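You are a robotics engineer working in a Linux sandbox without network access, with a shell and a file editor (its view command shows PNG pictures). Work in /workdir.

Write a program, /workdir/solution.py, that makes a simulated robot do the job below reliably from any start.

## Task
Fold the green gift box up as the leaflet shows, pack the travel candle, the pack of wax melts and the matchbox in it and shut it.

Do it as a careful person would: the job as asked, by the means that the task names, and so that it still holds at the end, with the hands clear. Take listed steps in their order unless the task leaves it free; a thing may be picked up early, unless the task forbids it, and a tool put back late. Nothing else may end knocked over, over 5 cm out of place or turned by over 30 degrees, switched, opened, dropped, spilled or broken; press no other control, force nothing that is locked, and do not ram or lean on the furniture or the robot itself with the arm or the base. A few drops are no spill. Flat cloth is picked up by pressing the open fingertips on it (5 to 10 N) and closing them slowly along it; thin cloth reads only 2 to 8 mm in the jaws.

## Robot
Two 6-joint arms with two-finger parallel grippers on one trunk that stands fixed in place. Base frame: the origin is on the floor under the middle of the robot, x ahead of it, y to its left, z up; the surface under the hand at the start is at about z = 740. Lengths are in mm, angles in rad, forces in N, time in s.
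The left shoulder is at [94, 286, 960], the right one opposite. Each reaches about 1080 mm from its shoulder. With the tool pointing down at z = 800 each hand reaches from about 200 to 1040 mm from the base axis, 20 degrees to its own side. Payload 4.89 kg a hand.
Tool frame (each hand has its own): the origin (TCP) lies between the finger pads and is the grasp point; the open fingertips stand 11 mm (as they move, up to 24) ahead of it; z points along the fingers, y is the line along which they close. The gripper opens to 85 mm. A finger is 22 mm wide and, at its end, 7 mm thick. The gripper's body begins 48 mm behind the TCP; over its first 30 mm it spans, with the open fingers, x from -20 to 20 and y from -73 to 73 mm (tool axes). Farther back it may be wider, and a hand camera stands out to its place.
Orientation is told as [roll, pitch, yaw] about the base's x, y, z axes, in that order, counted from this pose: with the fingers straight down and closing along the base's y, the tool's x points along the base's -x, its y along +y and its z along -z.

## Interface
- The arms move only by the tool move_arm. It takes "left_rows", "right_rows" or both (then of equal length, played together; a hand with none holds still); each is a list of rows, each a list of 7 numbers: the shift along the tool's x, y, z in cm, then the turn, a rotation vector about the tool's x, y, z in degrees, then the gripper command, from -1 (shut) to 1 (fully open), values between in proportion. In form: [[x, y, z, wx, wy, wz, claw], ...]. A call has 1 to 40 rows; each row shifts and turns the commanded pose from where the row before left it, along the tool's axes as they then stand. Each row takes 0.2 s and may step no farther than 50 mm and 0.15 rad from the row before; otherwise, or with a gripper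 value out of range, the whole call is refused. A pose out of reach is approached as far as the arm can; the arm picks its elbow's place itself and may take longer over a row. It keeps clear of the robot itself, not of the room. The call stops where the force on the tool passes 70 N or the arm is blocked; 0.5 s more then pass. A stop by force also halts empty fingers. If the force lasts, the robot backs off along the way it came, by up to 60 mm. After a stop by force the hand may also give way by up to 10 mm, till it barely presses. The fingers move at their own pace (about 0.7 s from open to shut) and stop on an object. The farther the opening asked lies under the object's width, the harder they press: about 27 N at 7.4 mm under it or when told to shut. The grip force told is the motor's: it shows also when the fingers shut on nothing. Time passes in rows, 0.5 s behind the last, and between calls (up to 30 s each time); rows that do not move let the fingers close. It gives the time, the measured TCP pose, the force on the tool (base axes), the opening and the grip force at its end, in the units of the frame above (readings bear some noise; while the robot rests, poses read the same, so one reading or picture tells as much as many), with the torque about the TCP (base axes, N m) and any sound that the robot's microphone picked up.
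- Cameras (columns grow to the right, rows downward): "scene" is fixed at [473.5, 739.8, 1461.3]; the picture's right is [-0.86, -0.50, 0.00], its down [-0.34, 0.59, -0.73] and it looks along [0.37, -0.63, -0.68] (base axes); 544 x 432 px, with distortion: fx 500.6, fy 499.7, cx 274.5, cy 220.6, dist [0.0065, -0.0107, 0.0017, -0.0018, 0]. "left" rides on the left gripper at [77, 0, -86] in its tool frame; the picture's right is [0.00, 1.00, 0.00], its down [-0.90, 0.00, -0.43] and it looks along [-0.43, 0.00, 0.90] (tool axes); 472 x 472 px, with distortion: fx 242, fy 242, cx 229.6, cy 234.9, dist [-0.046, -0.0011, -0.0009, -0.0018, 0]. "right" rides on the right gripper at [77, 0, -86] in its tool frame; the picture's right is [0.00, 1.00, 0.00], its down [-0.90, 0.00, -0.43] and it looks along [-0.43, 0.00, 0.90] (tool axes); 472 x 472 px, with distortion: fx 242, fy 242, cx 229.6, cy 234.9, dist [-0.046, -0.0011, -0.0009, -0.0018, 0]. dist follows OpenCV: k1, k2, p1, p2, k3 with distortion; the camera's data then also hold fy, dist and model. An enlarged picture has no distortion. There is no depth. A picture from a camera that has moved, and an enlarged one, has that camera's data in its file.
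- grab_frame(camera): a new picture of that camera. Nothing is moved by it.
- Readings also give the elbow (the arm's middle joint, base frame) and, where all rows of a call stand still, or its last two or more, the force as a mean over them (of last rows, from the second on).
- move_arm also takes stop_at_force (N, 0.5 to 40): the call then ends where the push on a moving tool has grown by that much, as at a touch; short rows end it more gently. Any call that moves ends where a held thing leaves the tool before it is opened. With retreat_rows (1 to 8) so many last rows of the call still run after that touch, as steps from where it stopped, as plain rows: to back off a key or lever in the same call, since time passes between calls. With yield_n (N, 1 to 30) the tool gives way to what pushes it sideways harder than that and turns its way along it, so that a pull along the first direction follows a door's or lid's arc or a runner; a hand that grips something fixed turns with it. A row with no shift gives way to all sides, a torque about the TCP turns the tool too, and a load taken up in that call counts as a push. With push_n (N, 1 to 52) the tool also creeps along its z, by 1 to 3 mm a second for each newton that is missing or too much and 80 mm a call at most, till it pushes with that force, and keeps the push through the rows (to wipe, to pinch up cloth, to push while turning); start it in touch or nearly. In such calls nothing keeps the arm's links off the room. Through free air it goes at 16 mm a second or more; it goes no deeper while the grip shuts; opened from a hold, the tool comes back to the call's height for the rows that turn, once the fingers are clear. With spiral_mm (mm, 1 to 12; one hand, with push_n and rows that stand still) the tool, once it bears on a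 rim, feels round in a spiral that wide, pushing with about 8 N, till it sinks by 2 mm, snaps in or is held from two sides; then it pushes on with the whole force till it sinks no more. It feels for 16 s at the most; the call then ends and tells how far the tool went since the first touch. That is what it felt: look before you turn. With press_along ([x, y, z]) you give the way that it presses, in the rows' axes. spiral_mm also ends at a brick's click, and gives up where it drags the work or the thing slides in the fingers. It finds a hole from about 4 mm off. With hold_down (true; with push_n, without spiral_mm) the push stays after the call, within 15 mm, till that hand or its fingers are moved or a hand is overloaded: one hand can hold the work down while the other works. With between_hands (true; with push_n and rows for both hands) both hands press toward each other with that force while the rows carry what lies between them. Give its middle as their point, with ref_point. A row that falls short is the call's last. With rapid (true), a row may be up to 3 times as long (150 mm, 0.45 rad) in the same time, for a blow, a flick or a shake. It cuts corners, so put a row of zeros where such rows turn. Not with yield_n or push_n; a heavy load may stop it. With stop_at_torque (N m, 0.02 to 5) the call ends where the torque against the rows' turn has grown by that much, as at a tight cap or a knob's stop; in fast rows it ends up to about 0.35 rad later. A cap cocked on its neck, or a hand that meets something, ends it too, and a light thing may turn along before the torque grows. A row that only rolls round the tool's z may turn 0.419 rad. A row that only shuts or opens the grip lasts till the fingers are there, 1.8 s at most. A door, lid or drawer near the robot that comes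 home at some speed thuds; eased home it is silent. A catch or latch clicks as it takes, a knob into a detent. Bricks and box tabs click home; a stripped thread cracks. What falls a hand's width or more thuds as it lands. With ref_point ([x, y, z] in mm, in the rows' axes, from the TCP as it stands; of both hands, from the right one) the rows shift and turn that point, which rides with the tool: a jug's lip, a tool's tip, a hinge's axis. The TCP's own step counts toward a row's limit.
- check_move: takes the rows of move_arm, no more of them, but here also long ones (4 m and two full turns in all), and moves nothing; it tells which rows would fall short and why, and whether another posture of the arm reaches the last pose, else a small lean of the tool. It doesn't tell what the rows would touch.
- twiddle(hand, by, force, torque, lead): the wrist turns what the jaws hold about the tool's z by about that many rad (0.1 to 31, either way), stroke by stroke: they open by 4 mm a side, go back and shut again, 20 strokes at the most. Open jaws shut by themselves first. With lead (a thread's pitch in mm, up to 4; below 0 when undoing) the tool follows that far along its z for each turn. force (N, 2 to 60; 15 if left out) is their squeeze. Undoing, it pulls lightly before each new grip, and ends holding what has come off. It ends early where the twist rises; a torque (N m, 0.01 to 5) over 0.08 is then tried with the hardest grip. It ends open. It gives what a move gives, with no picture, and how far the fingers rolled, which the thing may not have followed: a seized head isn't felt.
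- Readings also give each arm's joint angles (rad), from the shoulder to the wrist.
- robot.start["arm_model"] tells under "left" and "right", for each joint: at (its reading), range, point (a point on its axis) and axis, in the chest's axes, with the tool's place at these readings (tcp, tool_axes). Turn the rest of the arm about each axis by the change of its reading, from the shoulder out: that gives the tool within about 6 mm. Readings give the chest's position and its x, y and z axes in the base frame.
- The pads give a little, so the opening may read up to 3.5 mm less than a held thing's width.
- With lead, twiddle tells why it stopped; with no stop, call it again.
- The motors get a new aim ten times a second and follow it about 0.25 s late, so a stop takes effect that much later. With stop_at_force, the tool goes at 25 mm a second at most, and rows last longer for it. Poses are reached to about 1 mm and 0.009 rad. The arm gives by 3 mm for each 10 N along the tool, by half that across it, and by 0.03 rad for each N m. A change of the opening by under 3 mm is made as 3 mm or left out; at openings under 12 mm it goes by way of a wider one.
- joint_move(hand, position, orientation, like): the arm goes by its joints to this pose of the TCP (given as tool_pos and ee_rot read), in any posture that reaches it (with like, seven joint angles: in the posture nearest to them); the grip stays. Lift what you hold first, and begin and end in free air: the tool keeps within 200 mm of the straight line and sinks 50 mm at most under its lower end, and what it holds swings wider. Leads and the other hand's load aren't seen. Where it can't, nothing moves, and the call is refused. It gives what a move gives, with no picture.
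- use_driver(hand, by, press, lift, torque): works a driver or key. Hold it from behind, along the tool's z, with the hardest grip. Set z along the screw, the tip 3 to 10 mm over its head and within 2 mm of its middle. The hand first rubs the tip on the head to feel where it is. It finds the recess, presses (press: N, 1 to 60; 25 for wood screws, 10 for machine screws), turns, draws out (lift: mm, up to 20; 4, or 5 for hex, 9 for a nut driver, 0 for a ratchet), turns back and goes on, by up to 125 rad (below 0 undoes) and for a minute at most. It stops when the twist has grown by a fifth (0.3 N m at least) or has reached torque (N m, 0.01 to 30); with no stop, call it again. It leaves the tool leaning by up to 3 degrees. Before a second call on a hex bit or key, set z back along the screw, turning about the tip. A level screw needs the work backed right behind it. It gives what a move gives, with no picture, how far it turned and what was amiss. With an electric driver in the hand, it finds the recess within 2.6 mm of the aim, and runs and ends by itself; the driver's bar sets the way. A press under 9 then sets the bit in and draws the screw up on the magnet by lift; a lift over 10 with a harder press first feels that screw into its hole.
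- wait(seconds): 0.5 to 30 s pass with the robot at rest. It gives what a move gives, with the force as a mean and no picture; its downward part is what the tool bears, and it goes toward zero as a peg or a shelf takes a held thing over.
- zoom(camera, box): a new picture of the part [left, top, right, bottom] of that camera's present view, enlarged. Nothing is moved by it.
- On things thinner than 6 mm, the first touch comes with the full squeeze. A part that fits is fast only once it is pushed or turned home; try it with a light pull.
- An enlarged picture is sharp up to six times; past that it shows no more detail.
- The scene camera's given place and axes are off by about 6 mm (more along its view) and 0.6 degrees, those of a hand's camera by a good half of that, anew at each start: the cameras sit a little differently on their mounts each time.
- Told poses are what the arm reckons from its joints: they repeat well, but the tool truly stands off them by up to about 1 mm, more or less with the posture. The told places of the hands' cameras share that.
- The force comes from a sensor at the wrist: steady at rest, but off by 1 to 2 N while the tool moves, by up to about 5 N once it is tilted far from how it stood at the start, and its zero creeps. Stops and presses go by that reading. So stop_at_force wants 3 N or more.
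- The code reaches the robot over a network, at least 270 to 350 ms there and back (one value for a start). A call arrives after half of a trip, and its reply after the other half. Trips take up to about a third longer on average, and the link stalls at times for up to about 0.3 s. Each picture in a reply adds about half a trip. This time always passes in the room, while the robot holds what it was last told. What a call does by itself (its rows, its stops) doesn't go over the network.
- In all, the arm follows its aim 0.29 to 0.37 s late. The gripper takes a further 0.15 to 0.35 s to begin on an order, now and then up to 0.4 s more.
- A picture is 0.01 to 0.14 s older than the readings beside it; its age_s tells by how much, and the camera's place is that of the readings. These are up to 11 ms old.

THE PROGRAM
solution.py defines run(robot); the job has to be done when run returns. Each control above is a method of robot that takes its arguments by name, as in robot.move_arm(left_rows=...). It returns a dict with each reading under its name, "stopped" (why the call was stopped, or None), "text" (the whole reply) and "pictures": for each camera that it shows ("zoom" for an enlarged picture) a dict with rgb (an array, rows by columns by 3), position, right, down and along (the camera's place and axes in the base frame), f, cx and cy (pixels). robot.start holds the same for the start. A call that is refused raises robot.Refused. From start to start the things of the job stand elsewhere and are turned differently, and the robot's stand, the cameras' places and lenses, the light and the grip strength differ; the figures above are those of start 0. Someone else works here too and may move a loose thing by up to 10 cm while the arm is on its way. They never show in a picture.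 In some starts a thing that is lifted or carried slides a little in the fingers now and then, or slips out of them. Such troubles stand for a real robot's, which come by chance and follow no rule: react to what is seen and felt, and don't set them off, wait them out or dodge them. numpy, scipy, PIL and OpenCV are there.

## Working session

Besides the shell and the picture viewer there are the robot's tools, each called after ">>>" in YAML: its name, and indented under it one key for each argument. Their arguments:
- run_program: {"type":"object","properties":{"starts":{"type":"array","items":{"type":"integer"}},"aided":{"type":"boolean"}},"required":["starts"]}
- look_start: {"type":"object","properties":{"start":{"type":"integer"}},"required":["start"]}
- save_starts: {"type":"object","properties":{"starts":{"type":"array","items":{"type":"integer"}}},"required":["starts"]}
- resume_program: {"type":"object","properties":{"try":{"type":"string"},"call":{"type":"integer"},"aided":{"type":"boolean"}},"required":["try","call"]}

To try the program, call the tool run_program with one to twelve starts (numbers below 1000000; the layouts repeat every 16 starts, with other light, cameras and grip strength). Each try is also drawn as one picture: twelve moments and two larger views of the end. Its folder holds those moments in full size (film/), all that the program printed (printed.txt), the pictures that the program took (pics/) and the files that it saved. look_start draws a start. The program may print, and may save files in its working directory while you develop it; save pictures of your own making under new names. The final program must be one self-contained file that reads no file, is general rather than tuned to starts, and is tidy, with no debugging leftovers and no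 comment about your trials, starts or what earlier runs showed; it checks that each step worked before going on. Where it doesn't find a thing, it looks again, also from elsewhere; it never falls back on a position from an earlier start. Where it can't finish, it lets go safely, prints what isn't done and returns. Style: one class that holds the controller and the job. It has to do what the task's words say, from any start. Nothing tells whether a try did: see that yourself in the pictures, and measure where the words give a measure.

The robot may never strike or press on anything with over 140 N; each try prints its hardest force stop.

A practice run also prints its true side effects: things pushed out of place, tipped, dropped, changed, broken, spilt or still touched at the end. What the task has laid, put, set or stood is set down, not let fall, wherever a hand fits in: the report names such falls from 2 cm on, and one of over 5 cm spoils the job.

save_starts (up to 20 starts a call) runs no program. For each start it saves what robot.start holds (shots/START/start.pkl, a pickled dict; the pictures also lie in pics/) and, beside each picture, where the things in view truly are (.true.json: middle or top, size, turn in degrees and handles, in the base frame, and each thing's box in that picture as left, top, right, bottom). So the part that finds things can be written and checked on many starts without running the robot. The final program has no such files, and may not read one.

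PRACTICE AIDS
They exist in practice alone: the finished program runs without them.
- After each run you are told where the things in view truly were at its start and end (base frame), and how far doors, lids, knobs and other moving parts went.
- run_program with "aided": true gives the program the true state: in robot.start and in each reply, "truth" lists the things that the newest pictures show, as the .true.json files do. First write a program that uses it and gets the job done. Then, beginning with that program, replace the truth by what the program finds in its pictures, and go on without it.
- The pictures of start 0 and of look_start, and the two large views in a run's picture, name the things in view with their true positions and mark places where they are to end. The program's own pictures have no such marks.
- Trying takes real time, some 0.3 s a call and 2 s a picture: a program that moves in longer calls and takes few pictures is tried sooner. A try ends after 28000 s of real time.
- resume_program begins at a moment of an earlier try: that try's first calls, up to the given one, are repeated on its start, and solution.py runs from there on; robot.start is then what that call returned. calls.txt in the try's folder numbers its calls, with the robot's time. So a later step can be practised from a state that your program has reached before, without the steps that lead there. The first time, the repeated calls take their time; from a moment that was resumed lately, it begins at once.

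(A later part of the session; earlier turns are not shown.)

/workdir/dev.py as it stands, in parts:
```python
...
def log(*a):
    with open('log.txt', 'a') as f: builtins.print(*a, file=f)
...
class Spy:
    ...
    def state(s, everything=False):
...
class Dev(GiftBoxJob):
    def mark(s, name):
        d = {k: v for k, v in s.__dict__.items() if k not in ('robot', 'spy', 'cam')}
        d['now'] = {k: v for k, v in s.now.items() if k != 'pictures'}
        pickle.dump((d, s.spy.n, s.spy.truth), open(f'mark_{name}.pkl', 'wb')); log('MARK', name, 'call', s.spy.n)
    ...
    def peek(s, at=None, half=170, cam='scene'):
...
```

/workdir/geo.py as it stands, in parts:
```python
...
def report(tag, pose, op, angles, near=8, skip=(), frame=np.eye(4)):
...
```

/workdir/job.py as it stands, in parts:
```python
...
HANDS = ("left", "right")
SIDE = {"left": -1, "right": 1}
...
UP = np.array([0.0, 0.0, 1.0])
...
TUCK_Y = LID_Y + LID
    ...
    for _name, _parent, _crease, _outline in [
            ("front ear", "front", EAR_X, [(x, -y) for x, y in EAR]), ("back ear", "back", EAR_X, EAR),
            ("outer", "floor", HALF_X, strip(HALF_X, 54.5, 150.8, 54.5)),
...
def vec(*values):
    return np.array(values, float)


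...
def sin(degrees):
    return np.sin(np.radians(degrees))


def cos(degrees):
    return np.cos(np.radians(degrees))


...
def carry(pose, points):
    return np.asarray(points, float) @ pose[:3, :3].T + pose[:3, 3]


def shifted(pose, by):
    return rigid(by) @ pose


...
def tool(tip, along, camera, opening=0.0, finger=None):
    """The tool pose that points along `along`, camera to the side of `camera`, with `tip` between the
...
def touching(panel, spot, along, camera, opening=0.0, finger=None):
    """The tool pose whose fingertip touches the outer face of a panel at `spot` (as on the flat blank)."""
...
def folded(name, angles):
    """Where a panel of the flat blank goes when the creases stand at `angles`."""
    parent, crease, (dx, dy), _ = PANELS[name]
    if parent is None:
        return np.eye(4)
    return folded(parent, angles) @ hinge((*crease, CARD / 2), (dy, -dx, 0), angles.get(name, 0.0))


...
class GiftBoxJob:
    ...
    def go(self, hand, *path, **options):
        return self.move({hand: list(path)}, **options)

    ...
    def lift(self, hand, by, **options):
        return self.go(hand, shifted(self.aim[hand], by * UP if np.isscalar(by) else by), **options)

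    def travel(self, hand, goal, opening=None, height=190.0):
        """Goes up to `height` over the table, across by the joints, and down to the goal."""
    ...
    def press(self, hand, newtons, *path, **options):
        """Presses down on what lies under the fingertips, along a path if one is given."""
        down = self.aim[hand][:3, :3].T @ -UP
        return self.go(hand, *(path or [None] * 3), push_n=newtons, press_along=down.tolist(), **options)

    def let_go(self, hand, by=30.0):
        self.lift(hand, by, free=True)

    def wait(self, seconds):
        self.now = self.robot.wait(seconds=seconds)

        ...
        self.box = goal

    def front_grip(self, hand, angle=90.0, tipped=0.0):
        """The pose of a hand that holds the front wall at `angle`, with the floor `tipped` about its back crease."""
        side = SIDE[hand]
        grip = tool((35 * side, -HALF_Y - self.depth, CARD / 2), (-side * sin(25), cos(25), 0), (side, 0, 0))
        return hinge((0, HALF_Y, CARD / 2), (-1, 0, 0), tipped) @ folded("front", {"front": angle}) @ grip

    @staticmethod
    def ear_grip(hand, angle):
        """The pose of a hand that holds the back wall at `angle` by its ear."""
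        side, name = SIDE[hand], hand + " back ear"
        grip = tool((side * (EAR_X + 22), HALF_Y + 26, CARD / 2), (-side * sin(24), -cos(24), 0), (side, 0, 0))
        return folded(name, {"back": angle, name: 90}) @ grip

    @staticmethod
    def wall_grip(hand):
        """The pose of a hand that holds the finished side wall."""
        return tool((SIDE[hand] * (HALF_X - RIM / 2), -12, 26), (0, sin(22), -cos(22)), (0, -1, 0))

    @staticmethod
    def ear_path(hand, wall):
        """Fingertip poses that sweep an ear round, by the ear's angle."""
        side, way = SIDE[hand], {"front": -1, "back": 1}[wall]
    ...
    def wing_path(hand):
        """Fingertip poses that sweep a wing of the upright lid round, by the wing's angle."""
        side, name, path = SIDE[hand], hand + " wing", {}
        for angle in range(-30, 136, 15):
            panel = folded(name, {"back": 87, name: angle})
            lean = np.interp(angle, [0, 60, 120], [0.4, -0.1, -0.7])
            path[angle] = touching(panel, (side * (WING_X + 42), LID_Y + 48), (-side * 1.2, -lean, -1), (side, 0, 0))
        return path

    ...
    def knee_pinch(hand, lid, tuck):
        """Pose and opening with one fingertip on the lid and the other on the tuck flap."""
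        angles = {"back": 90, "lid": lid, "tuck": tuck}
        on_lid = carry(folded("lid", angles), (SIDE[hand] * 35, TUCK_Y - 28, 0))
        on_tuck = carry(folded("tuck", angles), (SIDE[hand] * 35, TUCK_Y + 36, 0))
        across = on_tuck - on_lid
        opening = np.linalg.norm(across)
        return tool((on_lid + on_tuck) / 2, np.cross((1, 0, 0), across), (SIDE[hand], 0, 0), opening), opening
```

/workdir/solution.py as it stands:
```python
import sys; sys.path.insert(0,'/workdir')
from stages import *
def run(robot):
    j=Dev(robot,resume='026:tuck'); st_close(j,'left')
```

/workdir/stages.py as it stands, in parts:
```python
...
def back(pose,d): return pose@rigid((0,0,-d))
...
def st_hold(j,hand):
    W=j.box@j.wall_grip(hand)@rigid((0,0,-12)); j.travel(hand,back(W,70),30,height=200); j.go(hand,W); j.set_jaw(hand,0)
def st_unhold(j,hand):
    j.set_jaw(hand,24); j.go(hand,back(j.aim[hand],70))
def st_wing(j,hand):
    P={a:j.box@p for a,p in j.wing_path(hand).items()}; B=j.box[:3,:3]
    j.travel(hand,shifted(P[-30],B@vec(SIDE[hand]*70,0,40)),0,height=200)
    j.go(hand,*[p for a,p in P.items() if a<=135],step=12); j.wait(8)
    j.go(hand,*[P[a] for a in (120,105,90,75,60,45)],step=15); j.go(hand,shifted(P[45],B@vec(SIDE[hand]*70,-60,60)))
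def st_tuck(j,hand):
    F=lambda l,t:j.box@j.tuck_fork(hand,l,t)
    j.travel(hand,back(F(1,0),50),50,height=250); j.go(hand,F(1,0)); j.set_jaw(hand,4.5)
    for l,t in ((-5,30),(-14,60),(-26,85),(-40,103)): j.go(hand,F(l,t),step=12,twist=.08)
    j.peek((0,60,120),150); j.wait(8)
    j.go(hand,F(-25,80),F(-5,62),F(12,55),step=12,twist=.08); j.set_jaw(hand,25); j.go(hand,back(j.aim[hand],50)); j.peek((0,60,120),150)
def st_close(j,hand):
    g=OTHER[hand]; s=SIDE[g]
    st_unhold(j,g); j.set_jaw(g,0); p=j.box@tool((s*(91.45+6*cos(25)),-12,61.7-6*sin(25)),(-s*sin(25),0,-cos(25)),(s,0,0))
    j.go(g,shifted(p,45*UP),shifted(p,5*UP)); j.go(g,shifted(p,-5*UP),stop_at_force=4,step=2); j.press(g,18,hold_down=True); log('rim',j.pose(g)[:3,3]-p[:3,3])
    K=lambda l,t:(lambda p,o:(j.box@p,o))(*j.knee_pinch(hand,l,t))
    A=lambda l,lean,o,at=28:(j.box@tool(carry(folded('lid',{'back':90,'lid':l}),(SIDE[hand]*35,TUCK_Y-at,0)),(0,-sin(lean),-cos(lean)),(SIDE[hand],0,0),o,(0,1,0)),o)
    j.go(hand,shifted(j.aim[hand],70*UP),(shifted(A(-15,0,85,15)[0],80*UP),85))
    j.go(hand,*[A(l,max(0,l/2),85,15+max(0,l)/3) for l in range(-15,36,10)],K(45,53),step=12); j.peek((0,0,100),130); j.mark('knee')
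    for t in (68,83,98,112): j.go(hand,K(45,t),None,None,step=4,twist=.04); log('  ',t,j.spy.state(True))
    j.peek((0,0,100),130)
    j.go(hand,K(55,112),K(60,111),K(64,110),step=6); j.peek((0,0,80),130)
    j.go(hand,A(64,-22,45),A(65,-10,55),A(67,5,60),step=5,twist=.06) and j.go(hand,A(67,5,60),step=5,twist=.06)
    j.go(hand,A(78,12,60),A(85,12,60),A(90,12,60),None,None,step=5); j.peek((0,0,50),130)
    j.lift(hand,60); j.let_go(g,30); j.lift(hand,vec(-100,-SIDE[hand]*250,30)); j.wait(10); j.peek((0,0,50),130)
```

```bash
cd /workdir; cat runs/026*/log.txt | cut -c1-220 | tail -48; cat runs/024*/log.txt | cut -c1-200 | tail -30
```

```text
[187] st_tuck<run L F=[-2.8  2.9  3.2] B=85 LID=-9 TUCK=53
[188] st_tuck<run L F=[-3.4  1.2  4. ] LID=-16 TUCK=76
[189] st_tuck<run L F=[-1.2  1.3  8.1] LID=-25 TUCK=90
[190] peek<st_tuck 
   state B=85 F=87 LID=-25 Lw=84 Rbe=89 Rfe=90 Ri=85 Ro=90 Rt=95 Rw=83 TUCK=90
[191] wait<st_tuck 
[192] st_tuck<run L STOP in row 10 (left hand): the held thing left the tool; the comma B=90 LID=6 TUCK=56
[193] set_jaw<st_tuck L LID=2
[194] st_tuck<run L TUCK=53
[195] peek<st_tuck 
   state B=90 F=87 Lw=84 Rbe=90 Rfe=90 Ri=85 Ro=90 Rt=95 Rw=83 TUCK=53
MARK tuck call 195
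[196] set_jaw<st_unhold R 
[197] st_unhold<st_close R 
[198] set_jaw<st_close R 
[199] st_close<run R 
[200] press<st_close R F=[-1.  -2.1  6.5] box@673,112,741,-91,0 melts@681,169,751,170,0
    right off by [0. 0. 5.] 0.4deg
[201] st_close<run L candle@687,59,755,-40,0
[202] st_close<run L F=[3.  1.6 3.2] LID=21 matchbox@667,111,750,180,0
[203] peek<st_close 
   state F=87 LID=21 Lt=86 Lw=84 Rbe=90 Rfe=90 Ri=85 Ro=90 Rt=94 Rw=83 TUCK=53
[204] lift<let_go R 
[205] lift<st_close R box@671,112,741,-90,0 matchbox@666,110,751,-180,0 melts@679,169,751,171,0
[206] st_close<run L F=[ 6.   0.8 16.1] o=67.3 LID=4 TUCK=59 box@642,109,741,-86,0 matchbox@640,108,750,-176,0 melts@636,165,751,177,0 candle@663,58,755,-34,0
    left off by [3.5 0.2 8.6] 2.2deg
MARK knee call 206
[207] st_close<run L F=[ 5.5  0.7 14.2] o=61.9 TUCK=72 box@638,109,741,-86,0 matchbox@637,108,750,-176,0 melts@634,165,751,176,0 candle@660,58,755,-34,0
    left off by [2.4 0.  6.7] 1.8deg
[208] st_close<run L F=[3.6 0.5 9.2] o=55.1 LID=-1 TUCK=87 box@631,108,741,-87,0 matchbox@633,108,750,-176,0 melts@630,165,751,176,0 candle@656,57,755,-35,0
    left off by [ 1.3 -0.2  4.1] 0.9deg
[209] st_close<run L F=[ 0.4 -1.3  5.9] o=55.1 LID=2 TUCK=95
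[210] st_close<run L o=55.1 LID=4 TUCK=101
[211] peek<st_close 
   state B=91 F=87 LID=4 Lbe=90 Lfe=90 Li=94 Lo=90 Lt=86 Lw=84 Rw=83 TUCK=101
[212] st_close<run L F=[-2.8  2.5  7.8] o=55.9 !heard: click, click B=89 F=89 LID=54 Li=91 Lt=89 Lw=88 Rw=88 TUCK=93 box@633,110,754,-88,14 matchbox@637,109,762,-178,14 melts@636,166,763,175,14 candle@660,58,762,-36,14
[213] peek<st_close 
   state B=89 F=89 LID=54 Lbe=90 Lfe=90 Li=91 Lo=90 Lt=89 Lw=88 Rw=88 TUCK=93
[214] st_close<run L F=[ 4.   3.1 20. ] o=79.4 LID=44 TUCK=56
    left off by [ 3.9  0.2 10.5] 3.1deg
[215] st_close<run L F=[ 3.4  3.7 36. ] o=83.2 B=91 F=91 LID=83 TUCK=49 box@613,109,787,-88,61 matchbox@633,109,771,-178,61 melts@628,159,778,-178,61 candle@638,57,773,-55,61
    left off by [ 4.4 -0.1 16.2] 1.6deg
[216] peek<st_close 
   state B=91 F=91 LID=83 Lbe=90 Lfe=90 Li=91 Lo=90 Lt=88 Lw=89 Rw=89 TUCK=49
[217] lift<st_close L STOP in row 2 (left hand): the held thing left the tool; the comman LID=39 box@563,108,777,-90,43 matchbox@587,108,767,-180,43 melts@581,159,773,-180,43 candle@590,56,771,-45,43
[218] lift<st_close L !heard: thud, thud, thud box@386,95,77,-32,118 matchbox@368,176,10,45,180 melts@419,195,11,-46,180 candle@391,148,25,-159,25
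[219] wait<st_close 
[220] peek<st_close 
[119] set_jaw<run R F=85 Lbe=90 Lfe=90 Li=96 Lo=90 Lt=84 Rfe=89 Ri=99 Ro=90 Rt=80 Rw=13 box@672,109,741,-90,0 matchbox@899,-40,748,-161,0 melts@807,-87,749,-152,0 candle@932,410,753,-36,0
[120] run<_run_code R Rbe=89
[121] press<run R F=[-0.6 -0.4  4.4] !heard: click, click Ri=91 Rt=88
    right off by [0. 0. 5.] 0.3deg
5 Lbe=90 Lfe=90 Li=96 Lo=90 Lt=84 Rbe=89 Rfe=89 Ri=91 Ro=90 Rt=88 Rw=13 61.799999999999955
[122] press<run R F=[ 0.  -0.1 14.3] 
    right off by [0. 0. 5.] 0.4deg
15 Lbe=90 Lfe=90 Li=96 Lo=90 Lt=84 Rbe=90 Rfe=90 Ri=91 Ro=90 Rt=88 Rw=13 61.5
[123] press<run R F=[-5.3 -1.3 30.3] Ri=84 Rt=96
    right off by [0. 0. 5.] 0.4deg
30 Lbe=90 Lfe=90 Li=96 Lo=90 Lt=84 Rbe=90 Rfe=90 Ri=84 Ro=90 Rt=96 Rw=13 61.10000000000002
[124] lift<let_go R 
    right off by [-0.5 -0.6 -9.9] 0.2deg
Lbe=90 Lfe=90 Li=96 Lo=90 Lt=84 Rbe=89 Rfe=89 Ri=84 Ro=90 Rt=96 Rw=13
[125] set_jaw<run L 
[126] run<_run_code L 
[127] lift<run L B=86
MARK free call 127
[128] run<_run_code R 
[129] peek<run 
[130] peek<run 
   state B=86 F=86 LID=-2 Lt=84 Rbe=89 Rfe=90 Ri=84 Ro=90 Rt=95 Rw=13
[131] lift<run R 
[132] peek<run 
[133] peek<run 
   state LID=-2 Lfe=89 Li=95 Lo=90 Lt=84 Rbe=89 Rfe=90 Ri=84 Ro=90 Rt=95 Rw=13
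```

View /workdir/runs/027_start0/pics/255_zoom.png

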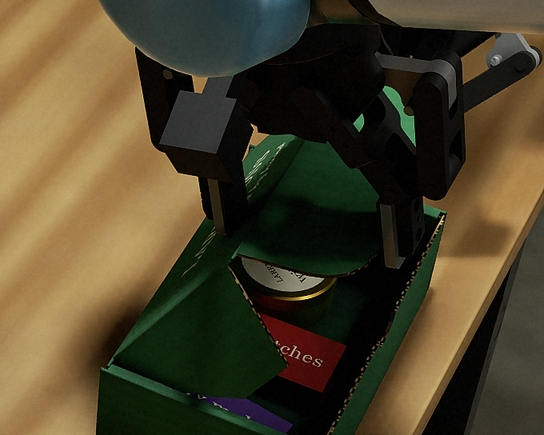

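```bash
cd /workdir; cat runs/026*/log.txt | cut -c1-220 | grep -n -i "wing\|MARK\|hold" | head -40; cat runs/026*/solution.py; cat runs/021*/log.txt | grep st_ears | cut -c1-150
```

```text
38:MARK packed call 163
39:[164] travel<st_hold L 
40:[165] st_hold<run L 
41:[166] set_jaw<st_hold L o=6.8 
42:[167] travel<st_wing R 
43:[168] st_wing<run R F=[-1.7 -4.4  1.9] Rw=140
44:[169] wait<st_wing 
45:[170] st_wing<run R F=[-1.3 -3.8 -0.3] Rw=83
46:[171] st_wing<run R F=[-0.8 -4.  -0.2] B=90
47:[172] travel<st_hold R 
48:[173] st_hold<run R 
49:[174] set_jaw<st_hold R o=6.5 
50:[175] set_jaw<st_unhold L 
51:[176] st_unhold<run L 
52:[177] travel<st_wing L 
53:[178] st_wing<run L F=[-1.7  3.8  1. ] Lw=143
54:[179] wait<st_wing 
55:[180] st_wing<run L Lw=84
56:[181] st_wing<run L 
59:MARK wings call 182
75:MARK tuck call 195
76:[196] set_jaw<st_unhold R 
77:[197] st_unhold<st_close R 
90:MARK knee call 206
import sys; sys.path.insert(0,'/workdir')
from stages import *
def run(robot):
    j=Dev(robot,resume='024:free'); j.box=flat(673,109,740,-90)
    j.travel('right',tool((600,-300,1000),-UP,(-1,0,0)))
    st_pack(j,'travel candle','left'); j.travel('left',tool((600,450,1000),-UP,(-1,0,0)))
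    st_pack(j,'pack of wax melts','right'); st_pack(j,'matchbox','right'); j.lift('right',vec(0,-200,60)); j.peek((0,0,60),130); j.box=j.true_box(); j.mark('packed')
    st_hold(j,'left'); st_wing(j,'right'); st_hold(j,'right'); st_unhold(j,'left'); st_wing(j,'left'); j.peek((0,0,80),130); j.mark('wings')
    st_tuck(j,'left'); j.mark('tuck'); st_close(j,'left')
[37] travel<st_ears R B=58 F=90 box@670,110,741,-90,0 matchbox@899,-40,748,-161,0 melts@807,-87,749,-152,0 candle@932,410,753,-36,0
[38] st_ears<run R F=[-2.  -3.9  1.4] B=62 Rbe=160 Rw=11
[39] wait<st_ears 
[40] st_ears<run R Rbe=96
[41] st_ears<run R F=[-1.5 -4.  -0.2] 
[42] peek<st_ears 
[43] peek<st_ears 
[44] st_ears<run R 
[45] st_ears<run R 
[46] wait<st_ears 
[47] st_ears<run R 
[48] st_ears<run R 
[49] peek<st_ears 
[55] travel<st_ears L 
[56] st_ears<run L B=64 Lbe=161
[57] wait<st_ears 
[58] st_ears<run L Lbe=96
[59] st_ears<run L 
[60] peek<st_ears Rfe=93
[61] st_ears<run L 
[62] st_ears<run L F=[2.4 3.4 1.4] Lfe=156
[63] wait<st_ears 
[64] st_ears<run L Lfe=93
[65] st_ears<run L 
[66] peek<st_ears 
```

```bash
cd /workdir; python3 - <<'E'
import re
s=open('job.py').read()
s=s.replace("for angle in range(-30, 136, 15):\n            panel = folded(name, {\"back\": 87, name: angle})","for angle in range(-25, 156, 15):\n            panel = folded(name, {\"back\": 87, name: angle})")
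open('job.py','w').write(s)
s=open('stages.py').read()
s=s.replace("""shifted(P[-30],B@vec(SIDE[hand]*70,0,40)),0,height=200)
    j.go(hand,*[p for a,p in P.items() if a<=135],step=12); j.wait(8)
    j.go(hand,*[P[a] for a in (120,105,90,75,60,45)],step=15); j.go(hand,shifted(P[45],B@vec(SIDE[hand]*70,-60,60)))""","""shifted(P[-25],B@vec(SIDE[hand]*70,0,40)),0,height=200)
    j.go(hand,*P.values(),step=12); j.peek((0,60,100),150); j.wait(10)
    j.go(hand,*[P[a] for a in (140,125,110,95,80,65,50)],step=15); j.go(hand,shifted(P[50],B@vec(SIDE[hand]*70,-60,60)))""")
s+='''
def st_click(j,hand):
    s=SIDE[hand]; p=j.box@tool((s*88.5,0,61.5),(-s*.15,0,-1),(s,0,0))
    j.travel(hand,shifted(p,30*UP),0,height=200); j.go(hand,shifted(p,4*UP)); j.press(hand,12,None,None,None,None,None,None); log('click' in j.now['text']); j.let_go(hand)
'''
open('stages.py','w').write(s)
E
cat > /tmp/g.py <<'E'
import sys; sys.path.insert(0,'/workdir')
from geo import *
A={'front':90,'back':87}
for h in HANDS: A.update({h+' outer':90,h+' rim':90,h+' inner':90,h+' front ear':90,h+' back ear':90})
for a,p in GiftBoxJob.wing_path('right').items(): report(a,p,0,dict(A,**{'right wing':a,'left wing':90}),near=12)
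A.update({'right wing':90,'left wing':90,'back':90})
for l,t in ((35,53),(45,53),(45,83),(45,112),(55,112),(64,110)):
    p,o=GiftBoxJob.knee_pinch('left',l,t); report((l,t,round(o)),p,o,dict(A,lid=l,tuck=t),near=12)
E
python3 /tmp/g.py
cat > solution.py <<'E'
import sys; sys.path.insert(0,'/workdir')
from stages import *
def run(robot):
    j=Dev(robot,resume='026:packed'); st_click(j,'left')
    st_hold(j,'left'); st_wing(j,'right'); st_hold(j,'right'); st_unhold(j,'left'); st_wing(j,'left'); j.peek((0,0,80),130); j.mark('wings')
    st_tuck(j,'left'); j.mark('tuck'); st_close(j,'left')
E
python3 fake.py
```

```text
-25 right wing:backing -0
-10 right wing:backing 1
5 right wing:backing 1
20 right wing:backing 2
35 right wing:backing 1
50 right wing:pad 2
65 right wing:pad 2
80 right wing:pad 1
95 right wing:pad 2
110 right wing:pad 1
125 right wing:pad 3
140 right wing:backing 2
155 right wing:backing 1
(35, 53, 58) lid:pad 1 | tuck:pad 1
(45, 53, 58) lid:pad 1 | tuck:pad 1
(45, 83, 49) lid:pad 2 | tuck:pad 1
(45, 112, 38) lid:pad 2 | tuck:pad 1
(55, 112, 38) lid:pad 2 | tuck:pad 1
(64, 110, 38) front:pad 8 | lid:pad 2 | tuck:pad 1
dry run done 226 calls 132 s
```

>>> resume_program:
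  try: "026_start0"
  call: 163
  aided: true

```text
start 0: the program ran to its end; ended at 659 s after 63 calls; force stops 0; side effects: none; picture: runs/028_start0/film.png
truly, at the start (base frame, mm): green gift box middle [723.0, 197.0, 741.0], turned -80.0 degrees; travel candle middle [932.0, 410.0, 753.0], turned -36.0 degrees; green gift box inside top [727.0, 198.0, 742.0], turned -80.0 degrees; pack of wax melts middle [807.0, -87.0, 749.0], turned -152.0 degrees; matchbox middle [899.0, -40.0, 748.0], turned -161.0 degrees; green gift box left front ear middle [624.0, 293.0, 741.0], turned to -0.0 degrees (shut 90.0, open 0.0); green gift box left inner wall middle [692.0, 379.0, 741.0], turned to 0.0 degrees (shut 90.0, open 0.0); green gift box left wall top middle [697.0, 348.0, 741.0], turned to 0.0 degrees (shut 90.0, open 0.0); green gift box left outer wall middle [703.0, 316.0, 741.0], turned to -0.0 degrees (shut 90.0, open 0.0); green gift box front wall middle [641.0, 183.0, 741.0], turned to 0.0 degrees (shut 90.0, open 0.0); green gift box right inner wall middle [754.0, 14.0, 741.0], turned to 0.0 degrees (shut 90.0, open 0.0); green gift box left back ear middle [785.0, 321.0, 741.0], turned to 0.0 degrees (shut 90.0, open 0.0); green gift box right front ear middle [661.0, 73.0, 741.0], turned to -0.0 degrees (shut 90.0, open 0.0); green gift box right wall top middle [749.0, 46.0, 741.0], turned to 0.0 degrees (shut 90.0, open 0.0); green gift box right outer wall middle [743.0, 78.0, 741.0], turned to -0.0 degrees (shut 90.0, open 0.0); green gift box back wall middle [805.0, 211.0, 741.0], turned to -0.0 degrees (shut 90.0, open 0.0)
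truly, at the end (base frame, mm): green gift box middle [681.0, 108.0, 741.0], turned -94.0 degrees; travel candle middle [694.0, 55.0, 755.0], turned -44.0 degrees; green gift box inside top [685.0, 107.0, 742.0], turned -94.0 degrees; pack of wax melts middle [698.0, 164.0, 751.0], turned 166.0 degrees; green gift box right lid wing middle [673.0, 26.0, 819.0], turned to 91.8 degrees (shut 90.0, open 0.0); green gift box right wall top middle [675.0, 19.0, 801.0], turned to 93.8 degrees (shut 90.0, open 0.0); green gift box right outer wall middle [675.0, 17.0, 771.0], turned to 89.6 degrees (shut 90.0, open 0.0); green gift box right inner wall middle [676.0, 22.0, 771.0], turned to 85.5 degrees (shut 90.0, open 0.0); green gift box right front ear middle [645.0, 21.0, 770.0], turned to 89.5 degrees (shut 90.0, open 0.0); green gift box right back ear middle [705.0, 17.0, 769.0], turned to 89.5 degrees (shut 90.0, open 0.0); green gift box lid middle [695.0, 107.0, 835.0], turned to 48.3 degrees (shut 90.0, open 0.0); green gift box tuck flap middle [632.0, 111.0, 883.0], turned to 11.5 degrees (shut 90.0, open 0.0); green gift box front wall middle [628.0, 111.0, 771.0], turned to 89.5 degrees (shut 90.0, open 0.0); green gift box back wall middle [734.0, 104.0, 771.0], turned to 90.7 degrees (shut 90.0, open 0.0); green gift box left lid wing middle [684.0, 189.0, 819.0], turned to 93.3 degrees (shut 90.0, open 0.0); green gift box left wall top middle [687.0, 196.0, 801.0], turned to 88.5 degrees (shut 90.0, open 0.0)
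truly, parts that move: green gift box left front ear turns from 90 (shut) to 0 (open) degrees: -0 at the start, -0 to 89.5 on the way, 89.5 at the end; green gift box left inner wall turns from 90 (shut) to 0 (open) degrees: 0 at the start, 0 to 94.9 on the way, 91.7 at the end; green gift box left wall top turns from 90 (shut) to 0 (open) degrees: 0 at the start, 0 to 88.7 on the way, 88.5 at the end; green gift box left outer wall turns from 90 (shut) to 0 (open) degrees: -0 at the start, -0 to 89.9 on the way, 89.6 at the end; green gift box front wall turns from 90 (shut) to 0 (open) degrees: 0 at the start, 0 to 89.5 on the way, 89.5 at the end; green gift box right inner wall turns from 90 (shut) to 0 (open) degrees: 0 at the start, 0 to 85.5 on the way, 85.5 at the end; green gift box left back ear turns from 90 (shut) to 0 (open) degrees: 0 at the start, 0 to 89.5 on the way, 89.5 at the end; green gift box right front ear turns from 90 (shut) to 0 (open) degrees: -0 at the start, -0 to 90.4 on the way, 89.5 at the end
```

```bash
cd /workdir; ./lg 70 200 | grep -v "^ *[0-9]* F=\|state"; ./sheet 6
```

```text
[183] travel<st_wing L 
[184] st_wing<run L F=[-1.9  3.8  1.1] Lw=157
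[185] peek<st_wing 
[186] wait<st_wing 
[187] st_wing<run L Lw=93
[188] st_wing<run L 
[189] peek<run 
MARK wings call 189
[190] travel<st_tuck L 
[191] st_tuck<run L 
[192] set_jaw<st_tuck L 
[193] st_tuck<run L o=4.6 B=88 LID=-4 TUCK=23
[194] st_tuck<run L F=[-2.9  0.8  3.4] B=86 LID=-11 TUCK=54
[195] st_tuck<run L F=[-4.2  1.9  2.6] LID=-15 TUCK=73
[196] st_tuck<run L F=[-2.7  1.4  4.2] STOP in row 3 (left hand): the held thing left the tool; the comman LID=-27 TUCK=89
[197] peek<st_tuck 
[198] wait<st_tuck 
[199] st_tuck<run L B=91 LID=8 TUCK=51 box@672,110,743,-89,1 matchbox@666,110,753,-179,1 melts@679,168,754,171,1 candle@687,59,757,-39,1
[200] set_jaw<st_tuck L LID=2 box@672,109,741,-90,0 matchbox@667,109,751,-180,0 melts@680,167,751,171,0 candle@687,58,755,-39,0
[201] st_tuck<run L matchbox@667,109,751,180,0
[202] peek<st_tuck 
MARK tuck call 202
[203] set_jaw<st_unhold R 
[204] st_unhold<st_close R 
[205] set_jaw<st_close R 
[206] st_close<run R 
[207] st_close<run R STOP in row 5 (right hand): the force on the tool changed by as muc 
[208] press<st_close R F=[-5.4 -3.4 17.7] 
rim [ 0.3  0.5 -1.1]
[209] st_close<run L 
[210] st_close<run L F=[ 7.  -0.3  8.3] o=76.4 LID=30 TUCK=59 matchbox@667,109,750,-180,0
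    left off by [2.7 0.2 3.7] 1.7deg
[211] peek<st_close 
MARK knee call 211
[212] st_close<run L F=[ 8.3 -1.5  6.2] o=71.4 TUCK=72
    left off by [2.9 0.1 3. ] 1.8deg
[213] st_close<run L F=[ 9.4 -0.9  3.5] o=66.9 TUCK=83 melts@678,168,751,172,0
    left off by [2.8 0.3 2. ] 1.9deg
[214] st_close<run L F=[7.9 1.5 2.8] o=61.6 TUCK=94 box@670,110,741,-89,0 matchbox@665,109,750,-179,0
    left off by [2.6 0.1 1.3] 1.8deg
[215] st_close<run L F=[8.8 1.4 2.2] o=55.5 TUCK=107 melts@675,169,751,173,0 candle@686,59,755,-37,0
    left off by [3.  1.  1.3] 2.2deg
[216] peek<st_close 
[217] st_close<run L F=[ 1.5  3.9 11. ] o=55.9 LID=48 box@668,110,741,-87,0 matchbox@663,110,750,-178,0
    left off by [1.2 0.5 5. ] 2.3deg
[218] peek<st_close 
[219] st_close<run L F=[-3.6  5.3 14.7] o=81.3 LID=59 TUCK=42 box@670,110,741,-88,0
    left off by [0.6 0.9 5.5] 2.0deg
[220] st_close<run L F=[-9.   6.7 33.5] o=73.0 LID=84 TUCK=-9 box@681,107,741,-93,0 matchbox@678,108,750,176,0 melts@697,165,751,166,1 candle@694,55,755,-43,0
    left off by [-0.   0.9 12.8] 1.6deg
[221] peek<st_close 
[222] lift<st_close L STOP in row 2 (left hand): the held thing left the tool; the comman LID=57 TUCK=9
[223] lift<let_go R 
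    right off by [-0.3 -0.2 -5.4] 0.3deg
[224] lift<st_close L LID=48 TUCK=12
[225] wait<st_close 
[226] peek<st_close 
```

View /tmp/a.png

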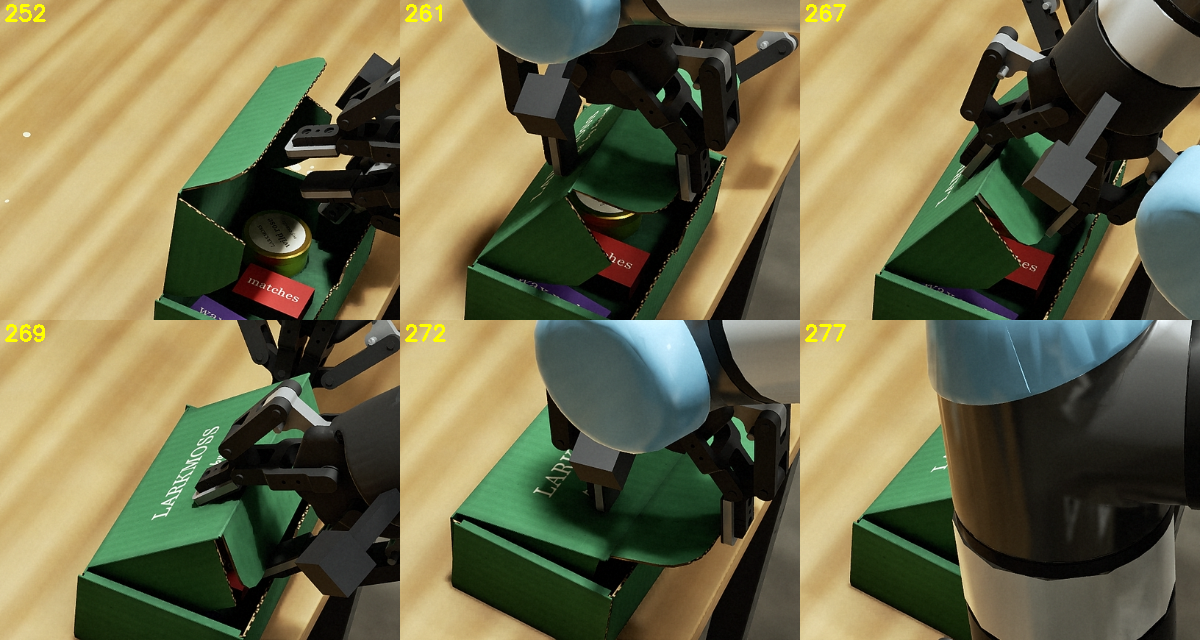

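```bash
cd /workdir; sed -n 208,220p runs/028*/calls.txt | cut -c1-420; python3 - <<'E'
import cv2,numpy as np
a=[cv2.resize(cv2.imread(f'/workdir/runs/028_start0/pics/{n}_zoom.png'),None,fx=1.3,fy=1.3) for n in (261,267)]
cv2.imwrite('/tmp/a.png',np.hstack(a))
E
```

```text
208 611.5 s move_arm
209 615.1 s move_arm
210 620.0 s move_arm
211 620.3 s zoom
212 622.7 s move_arm
213 625.6 s move_arm
214 628.0 s move_arm
215 630.4 s move_arm
216 630.7 s zoom
217 633.5 s move_arm
218 633.8 s zoom
219 638.4 s move_arm
220 641.2 s move_arm
```

View /tmp/a.png

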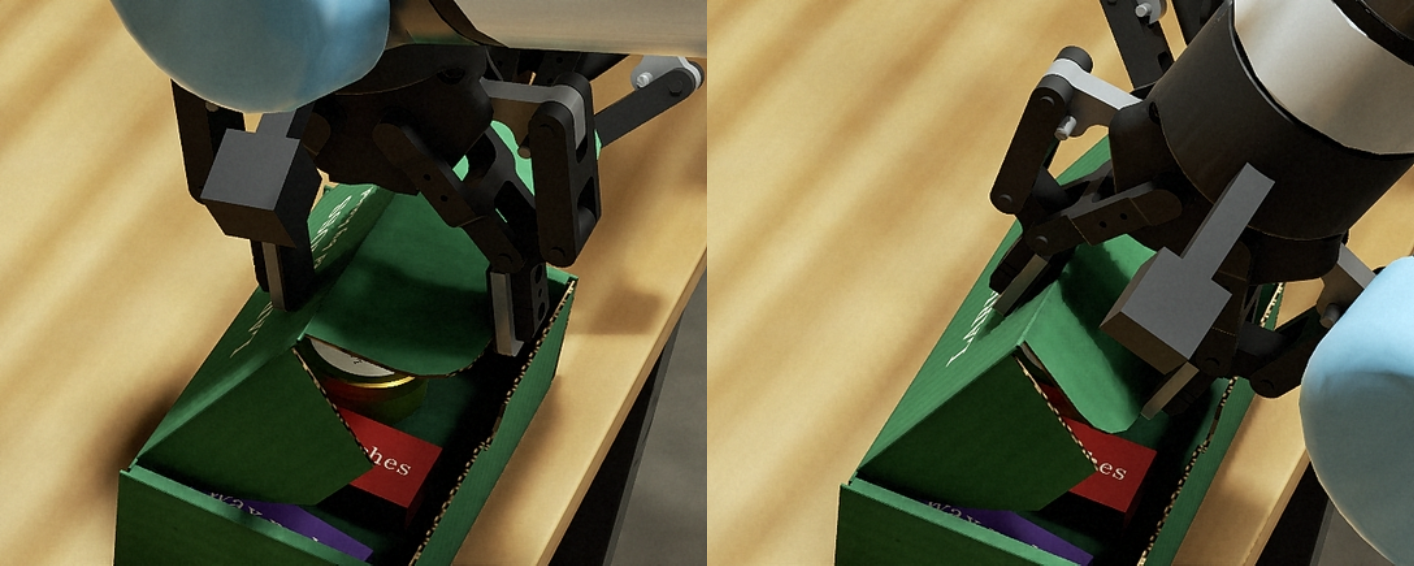

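```bash
cd /workdir
python3 - <<'E'
s=open('job.py').read()
s=s.replace("TUCK_Y - 28, 0))","TUCK_Y - 22, 0))").replace("TUCK_Y + 36, 0))","TUCK_Y + 28, 0))")
s+='''
    @staticmethod
    def lid_push(hand, lid):
        """The pose of a shut hand that pushes the lid to `lid` degrees."""
        lean = np.interp(lid, [0, 85], [28, 8])
        return touching(folded("lid", {"back": 90, "lid": lid}), (SIDE[hand] * 35, TUCK_Y - 22),
                        (0, -sin(lean), -cos(lean)), (SIDE[hand], 0, 0))
'''
open('job.py','w').write(s)
s=open('stages.py').read()
a=s.index("    K=lambda l,t:(lambda p,o"); b=s.index("def st_click")
s=s[:a]+'''    K=lambda l,t:(lambda p,o:(j.box@p,o))(*j.knee_pinch(hand,l,t))
    A=lambda l,lean,o,at=22:(j.box@tool(carry(folded('lid',{'back':90,'lid':l}),(SIDE[hand]*35,TUCK_Y-at,0)),(0,-sin(lean),-cos(lean)),(SIDE[hand],0,0),o,(0,1,0)),o)
    L=lambda l:j.box@j.lid_push(hand,l)
    j.go(hand,shifted(j.aim[hand],70*UP),(shifted(L(-15),80*UP),0))
    j.go(hand,*[L(l) for l in range(-15,86,10)],step=12); log(j.spy.state(True)); j.wait(5)
    j.go(hand,*[L(l) for l in range(75,24,-10)],step=12); p,o=K(50,55); j.go(hand,(back(p,45),o),None,None); j.peek((0,0,100),130); j.mark('ajar')
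    j.go(hand,p,step=6)
    for t in (70,85,100,114): j.go(hand,K(50,t),None,None,step=4,twist=.04); log('  ',t,K(50,t)[1],j.now[hand+'_opening'],j.spy.state(True))
    j.peek((0,0,100),130)
    o=K(50,114)[1]
    j.go(hand,K(56,114),K(62,114),K(68,114),step=5); j.peek((0,0,80),130)
    for path in ([A(68,-25,o),A(68,-10,o),A(69,5,o),A(70,20,o)],[A(78,20,o),A(85,18,o),A(88,15,o)]): j.go(hand,*path,step=5,twist=.06) and j.go(hand,path[-1],step=5,twist=.06)
    j.press(hand,8,*[None]*8); j.peek((0,0,50),130)
    j.let_go(hand,60); j.let_go(g,30); j.lift(hand,vec(-100,-SIDE[hand]*350,30)); j.wait(10); j.peek((0,0,50),130)
'''+s[b:]
open('stages.py','w').write(s)
E
cat > /tmp/g.py <<'E'
import sys; sys.path.insert(0,'/workdir')
from geo import *
A={'front':90,'back':90,'right wing':92,'left wing':92}
for h in HANDS: A.update({h+' outer':90,h+' rim':90,h+' inner':90,h+' front ear':90,h+' back ear':90})
for l in (-15,5,25,55,85): report(l,GiftBoxJob.lid_push('left',l),0,dict(A,lid=l,tuck=50),near=12)
for l,t in ((50,55),(50,85),(50,114),(62,114),(68,114)):
    p,o=GiftBoxJob.knee_pinch('left',l,t); report((l,t,round(o),p[:3,2].round(2)),p,o,dict(A,lid=l,tuck=t),near=12)
E
python3 /tmp/g.py
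cat > solution.py <<'E'
import sys; sys.path.insert(0,'/workdir')
from stages import *
def run(robot):
    j=Dev(robot,resume='028:tuck'); st_close(j,'left')
E
python3 fake.py
```

```text
-15 lid:backing 1 | tuck:backing 5
5 lid:backing 1 | tuck:backing 11
25 lid:pad 1 | tuck:backing 12
55 lid:pad 1 | tuck:backing 12
85 lid:pad 1
(50, 55, 45, array([ 0. , -0.2, -1. ])) lid:pad 2 | tuck:pad 1
(50, 85, 38, array([ 0. ,  0.1, -1. ])) lid:pad 2 | tuck:pad 2
(50, 114, 29, array([ 0. ,  0.5, -0.9])) lid:pad 2 | tuck:pad 2
(62, 114, 29, array([ 0. ,  0.6, -0.8])) lid:pad 2 | tuck:pad 2
(68, 114, 29, array([ 0. ,  0.7, -0.7])) front:backing 8 | lid:pad 2 | tuck:pad 2
209 ['st_close:101', 'run:4'] {'left unreachable': (16, array([769., 144., 971.]), array([ 0.2,  0.9,  0. ,  0.6,  1.2,  1.5, -1.4]))}
dry run done 232 calls 65 s
```

```bash
cd /workdir; sed -i 's/lean = np.interp(lid, \[0, 85\], \[28, 8\])/lean = np.interp(lid, [-15, 10, 85], [5, 20, 8])/' job.py; python3 /tmp/g.py | head -5; python3 fake.py
```

```text
-15 lid:backing -3 | tuck:backing -3
5 lid:backing 1 | tuck:backing 8
25 lid:backing 2 | tuck:backing 12
55 lid:pad 1 | tuck:backing 12
85 lid:pad 1
dry run done 232 calls 64 s
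```

>>> resume_program:
  try: "028_start0"
  call: 202
  aided: true

```text
start 0: the program ran to its end; ended at 680 s after 30 calls; force stops 0; side effects: none; picture: runs/029_start0/film.png
truly, at the start (base frame, mm): green gift box middle [723.0, 197.0, 741.0], turned -80.0 degrees; travel candle middle [932.0, 410.0, 753.0], turned -36.0 degrees; green gift box inside top [727.0, 198.0, 742.0], turned -80.0 degrees; pack of wax melts middle [807.0, -87.0, 749.0], turned -152.0 degrees; matchbox middle [899.0, -40.0, 748.0], turned -161.0 degrees; green gift box left front ear middle [624.0, 293.0, 741.0], turned to -0.0 degrees (shut 90.0, open 0.0); green gift box left inner wall middle [692.0, 379.0, 741.0], turned to 0.0 degrees (shut 90.0, open 0.0); green gift box left wall top middle [697.0, 348.0, 741.0], turned to 0.0 degrees (shut 90.0, open 0.0); green gift box left outer wall middle [703.0, 316.0, 741.0], turned to -0.0 degrees (shut 90.0, open 0.0); green gift box front wall middle [641.0, 183.0, 741.0], turned to 0.0 degrees (shut 90.0, open 0.0); green gift box right inner wall middle [754.0, 14.0, 741.0], turned to 0.0 degrees (shut 90.0, open 0.0); green gift box left back ear middle [785.0, 321.0, 741.0], turned to 0.0 degrees (shut 90.0, open 0.0); green gift box right front ear middle [661.0, 73.0, 741.0], turned to -0.0 degrees (shut 90.0, open 0.0); green gift box right wall top middle [749.0, 46.0, 741.0], turned to 0.0 degrees (shut 90.0, open 0.0); green gift box right outer wall middle [743.0, 78.0, 741.0], turned to -0.0 degrees (shut 90.0, open 0.0); green gift box back wall middle [805.0, 211.0, 741.0], turned to -0.0 degrees (shut 90.0, open 0.0)
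truly, at the end (base frame, mm): green gift box middle [671.0, 110.0, 741.0], turned -89.0 degrees; travel candle middle [688.0, 59.0, 755.0], turned -38.0 degrees; green gift box inside top [675.0, 110.0, 742.0], turned -89.0 degrees; pack of wax melts middle [678.0, 167.0, 751.0], turned 172.0 degrees; matchbox middle [666.0, 110.0, 750.0], turned -179.0 degrees; green gift box right wall top middle [674.0, 21.0, 801.0], turned to 95.0 degrees (shut 90.0, open 0.0); green gift box right lid wing middle [669.0, 28.0, 790.0], turned to 92.8 degrees (shut 90.0, open 0.0); green gift box right outer wall middle [674.0, 19.0, 771.0], turned to 89.6 degrees (shut 90.0, open 0.0); green gift box right inner wall middle [674.0, 23.0, 771.0], turned to 85.3 degrees (shut 90.0, open 0.0); green gift box right back ear middle [703.0, 22.0, 769.0], turned to 89.7 degrees (shut 90.0, open 0.0); green gift box lid middle [673.0, 110.0, 812.0], turned to 77.1 degrees (shut 90.0, open 0.0); green gift box tuck flap middle [621.0, 108.0, 796.0], turned to 99.7 degrees (shut 90.0, open 0.0); green gift box front wall middle [617.0, 108.0, 771.0], turned to 89.2 degrees (shut 90.0, open 0.0); green gift box back wall middle [724.0, 111.0, 771.0], turned to 90.9 degrees (shut 90.0, open 0.0); green gift box left lid wing middle [665.0, 191.0, 790.0], turned to 93.3 degrees (shut 90.0, open 0.0); green gift box left wall top middle [669.0, 198.0, 801.0], turned to 88.5 degrees (shut 90.0, open 0.0)
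truly, parts that move: green gift box left front ear turns from 90 (shut) to 0 (open) degrees: -0 at the start, -0 to 89.5 on the way, 89.5 at the end; green gift box left inner wall turns from 90 (shut) to 0 (open) degrees: 0 at the start, 0 to 94.9 on the way, 91.7 at the end; green gift box left wall top turns from 90 (shut) to 0 (open) degrees: 0 at the start, 0 to 88.7 on the way, 88.5 at the end; green gift box left outer wall turns from 90 (shut) to 0 (open) degrees: -0 at the start, -0 to 89.9 on the way, 89.6 at the end; green gift box front wall turns from 90 (shut) to 0 (open) degrees: 0 at the start, 0 to 89.5 on the way, 89.2 at the end; green gift box right inner wall turns from 90 (shut) to 0 (open) degrees: 0 at the start, 0 to 85.4 on the way, 85.3 at the end; green gift box left back ear turns from 90 (shut) to 0 (open) degrees: 0 at the start, 0 to 89.5 on the way, 89.5 at the end; green gift box right front ear turns from 90 (shut) to 0 (open) degrees: -0 at the start, -0 to 89.9 on the way, 89.5 at the end
```

```bash
cd /workdir; ./lg 70 200 | tail -42; ./sheet 6
```

```text
[206] st_close<run R 
[207] st_close<run R STOP in row 5 (right hand): the force on the tool changed by as muc 
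[208] press<st_close R F=[-6.4 -2.3 18.9] 
rim [ 0.1  0.3 -0.7]
[209] st_close<run L 
[210] st_close<run L F=[ 5.6  1.1 18.1] LID=78 matchbox@668,109,750,-180,0
    left off by [2.2 0.3 7.7] 0.3deg
F=90 LID=78 Lt=89 Lw=93 Rbe=90 Rfe=90 Ri=85 Ro=90 Rt=95 Rw=93 TUCK=51
[211] wait<st_close 
[212] st_close<run L LID=47
[213] st_close<run L 
[214] peek<st_close 
[215] peek<st_close 
   state F=90 LID=47 Lt=88 Lw=93 Rbe=90 Rfe=90 Ri=85 Ro=90 Rt=95 Rw=93 TUCK=51
MARK ajar call 215
[216] st_close<run L LID=50 TUCK=54
[217] st_close<run L LID=53 TUCK=64
   70 41.959337345517305 43.3 F=90 LID=53 Lt=88 Lw=93 Rbe=90 Rfe=90 Ri=85 Ro=90 Rt=95 Rw=93 TUCK=64
[218] st_close<run L TUCK=78
   85 38.093535241710015 37.6 F=90 LID=54 Lt=88 Lw=93 Rbe=90 Rfe=90 Ri=85 Ro=90 Rt=95 Rw=93 TUCK=78
[219] st_close<run L F=[-2.7  2.2  2. ] TUCK=92
   100 33.60426134867618 33.8 F=90 LID=56 Lt=88 Lw=93 Rbe=90 Rfe=90 Ri=85 Ro=90 Rt=95 Rw=93 TUCK=92
[220] st_close<run L F=[-3.3  2.4  2. ] TUCK=106 matchbox@668,109,750,180,0
   114 28.930934028773898 28.9 F=90 LID=56 Lt=88 Lw=93 Rbe=90 Rfe=90 Ri=85 Ro=90 Rt=95 Rw=93 TUCK=106
[221] peek<st_close 
   state F=90 LID=56 Lt=88 Lw=93 Rbe=90 Rfe=90 Ri=85 Ro=90 Rt=95 Rw=93 TUCK=106
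[222] st_close<run L F=[-3.7  1.5  1.6] LID=73 TUCK=107
[223] peek<st_close 
   state F=90 LID=73 Lt=88 Lw=93 Rbe=90 Rfe=90 Ri=85 Ro=90 Rt=95 Rw=93 TUCK=107
[224] st_close<run L LID=71 TUCK=102
[225] st_close<run L F=[ 7.5  1.3 21.2] o=31.5 LID=78 TUCK=100 box@671,110,741,-89,0 matchbox@666,110,750,-179,0 melts@678,167,751,172,1
    left off by [4.  0.1 8.9] 0.4deg
[226] press<st_close L F=[1.4 0.5 3.8] STOP in row 6 (left hand): the held thing left the tool; the comman 
[227] peek<st_close 
   state F=89 LID=77 Lt=88 Lw=94 Rbe=90 Rfe=90 Ri=85 Ro=90 Rt=95 Rw=93 TUCK=100
[228] lift<let_go L 
[229] lift<let_go R 
    right off by [ 0.3  0.3 -4.5] 0.3deg
[230] lift<st_close L 
[231] wait<st_close 
[232] peek<st_close 
   state B=91 F=89 LID=77 Lw=93 Rbe=90 Rfe=90 Ri=85 Ro=90 Rt=95 Rw=93 TUCK=100
```

View /tmp/a.png

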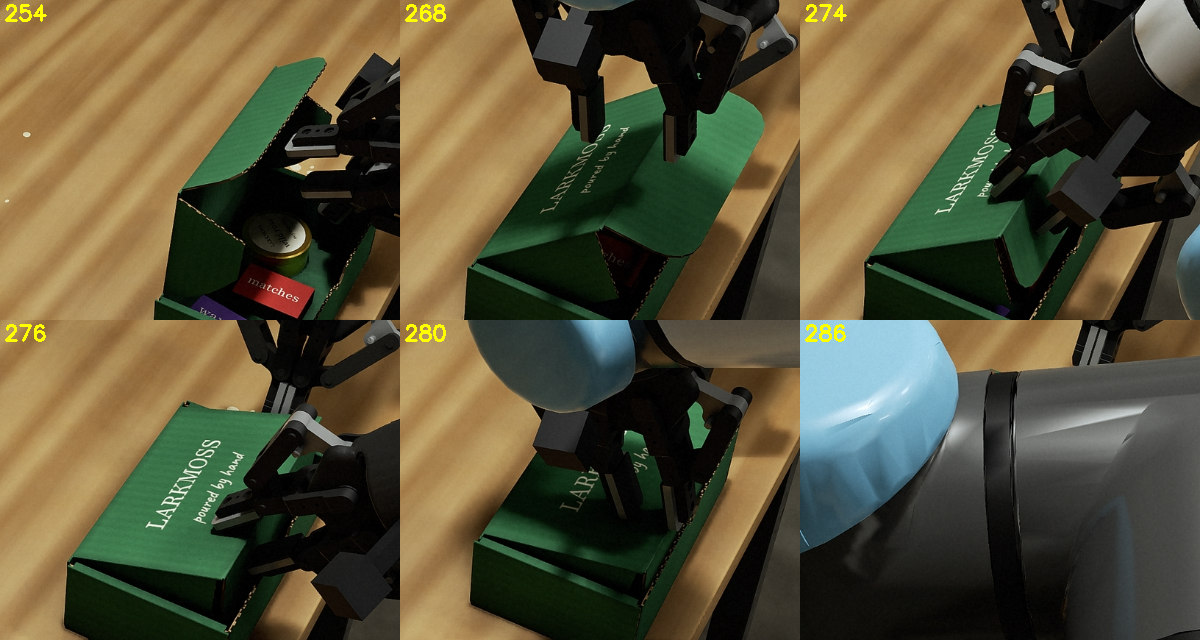

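```bash
cd /workdir
cat runs/026*/log.txt | cut -c1-200 | head -37
```

```text
[128] travel<run R B=86 F=86 Lbe=89 Lfe=89 Li=95 Lo=90 Lt=84 Rt=95 Rw=13 box@673,109,741,-90,0 matchbox@899,-40,748,-161,0 melts@807,-87,749,-152,0 candle@932,410,753,-36,0
[129] travel<st_pack L leaflet@1135,260,873,-92,0 candle@1160,650,800,180,0
[130] st_pack<run L 
[131] set_jaw<st_pack L o=56.2 
[132] travel<st_pack L o=56.2 Rbe=89 Rfe=90 Ri=84 Ro=90 candle@637,93,845,-36,0
[133] st_pack<run L o=56.2 candle@686,91,763,-36,1
[134] st_pack<run L o=56.2 STOP in row 7 (left hand): the force on the tool changed by as much candle@686,91,755,-36,0
[135] st_pack<run L o=56.2 
[136] set_jaw<st_pack L 
[137] st_pack<run L candle@687,59,755,-41,0
[138] st_pack<run L 
[139] st_pack<run L 
[140] travel<run L 
[141] travel<st_pack R 
[142] st_pack<run R 
[143] set_jaw<st_pack R o=39.5 
[144] travel<st_pack R o=39.5 melts@638,135,840,180,0
[145] st_pack<run R o=39.5 melts@678,135,759,180,0
[146] st_pack<run R o=39.5 STOP in row 7 (right hand): the force on the tool changed by as muc melts@678,135,751,180,0
[147] st_pack<run R o=39.5 
[148] set_jaw<st_pack R 
[149] st_pack<run R melts@681,167,751,171,0
[150] st_pack<run R 
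[151] st_pack<run R 
[152] travel<st_pack R 
[153] st_pack<run R 
[154] set_jaw<st_pack R o=36.1 
[155] travel<st_pack R o=36.1 matchbox@646,110,840,-180,0
[156] st_pack<run R o=36.1 matchbox@667,109,758,-180,0
[157] st_pack<run R o=36.1 STOP in row 7 (right hand): the force on the tool changed by as muc matchbox@667,109,750,-180,0
[158] st_pack<run R o=36.1 
[159] set_jaw<st_pack R matchbox@667,109,750,180,0 candle@688,57,755,-39,0
[160] st_pack<run R 
[161] lift<run R 
[162] peek<run 
[163] peek<run 
   state B=86 F=87 LID=-1 Rbe=90 Rfe=90 Ri=84 Ro=90 Rt=95 Rw=13
```

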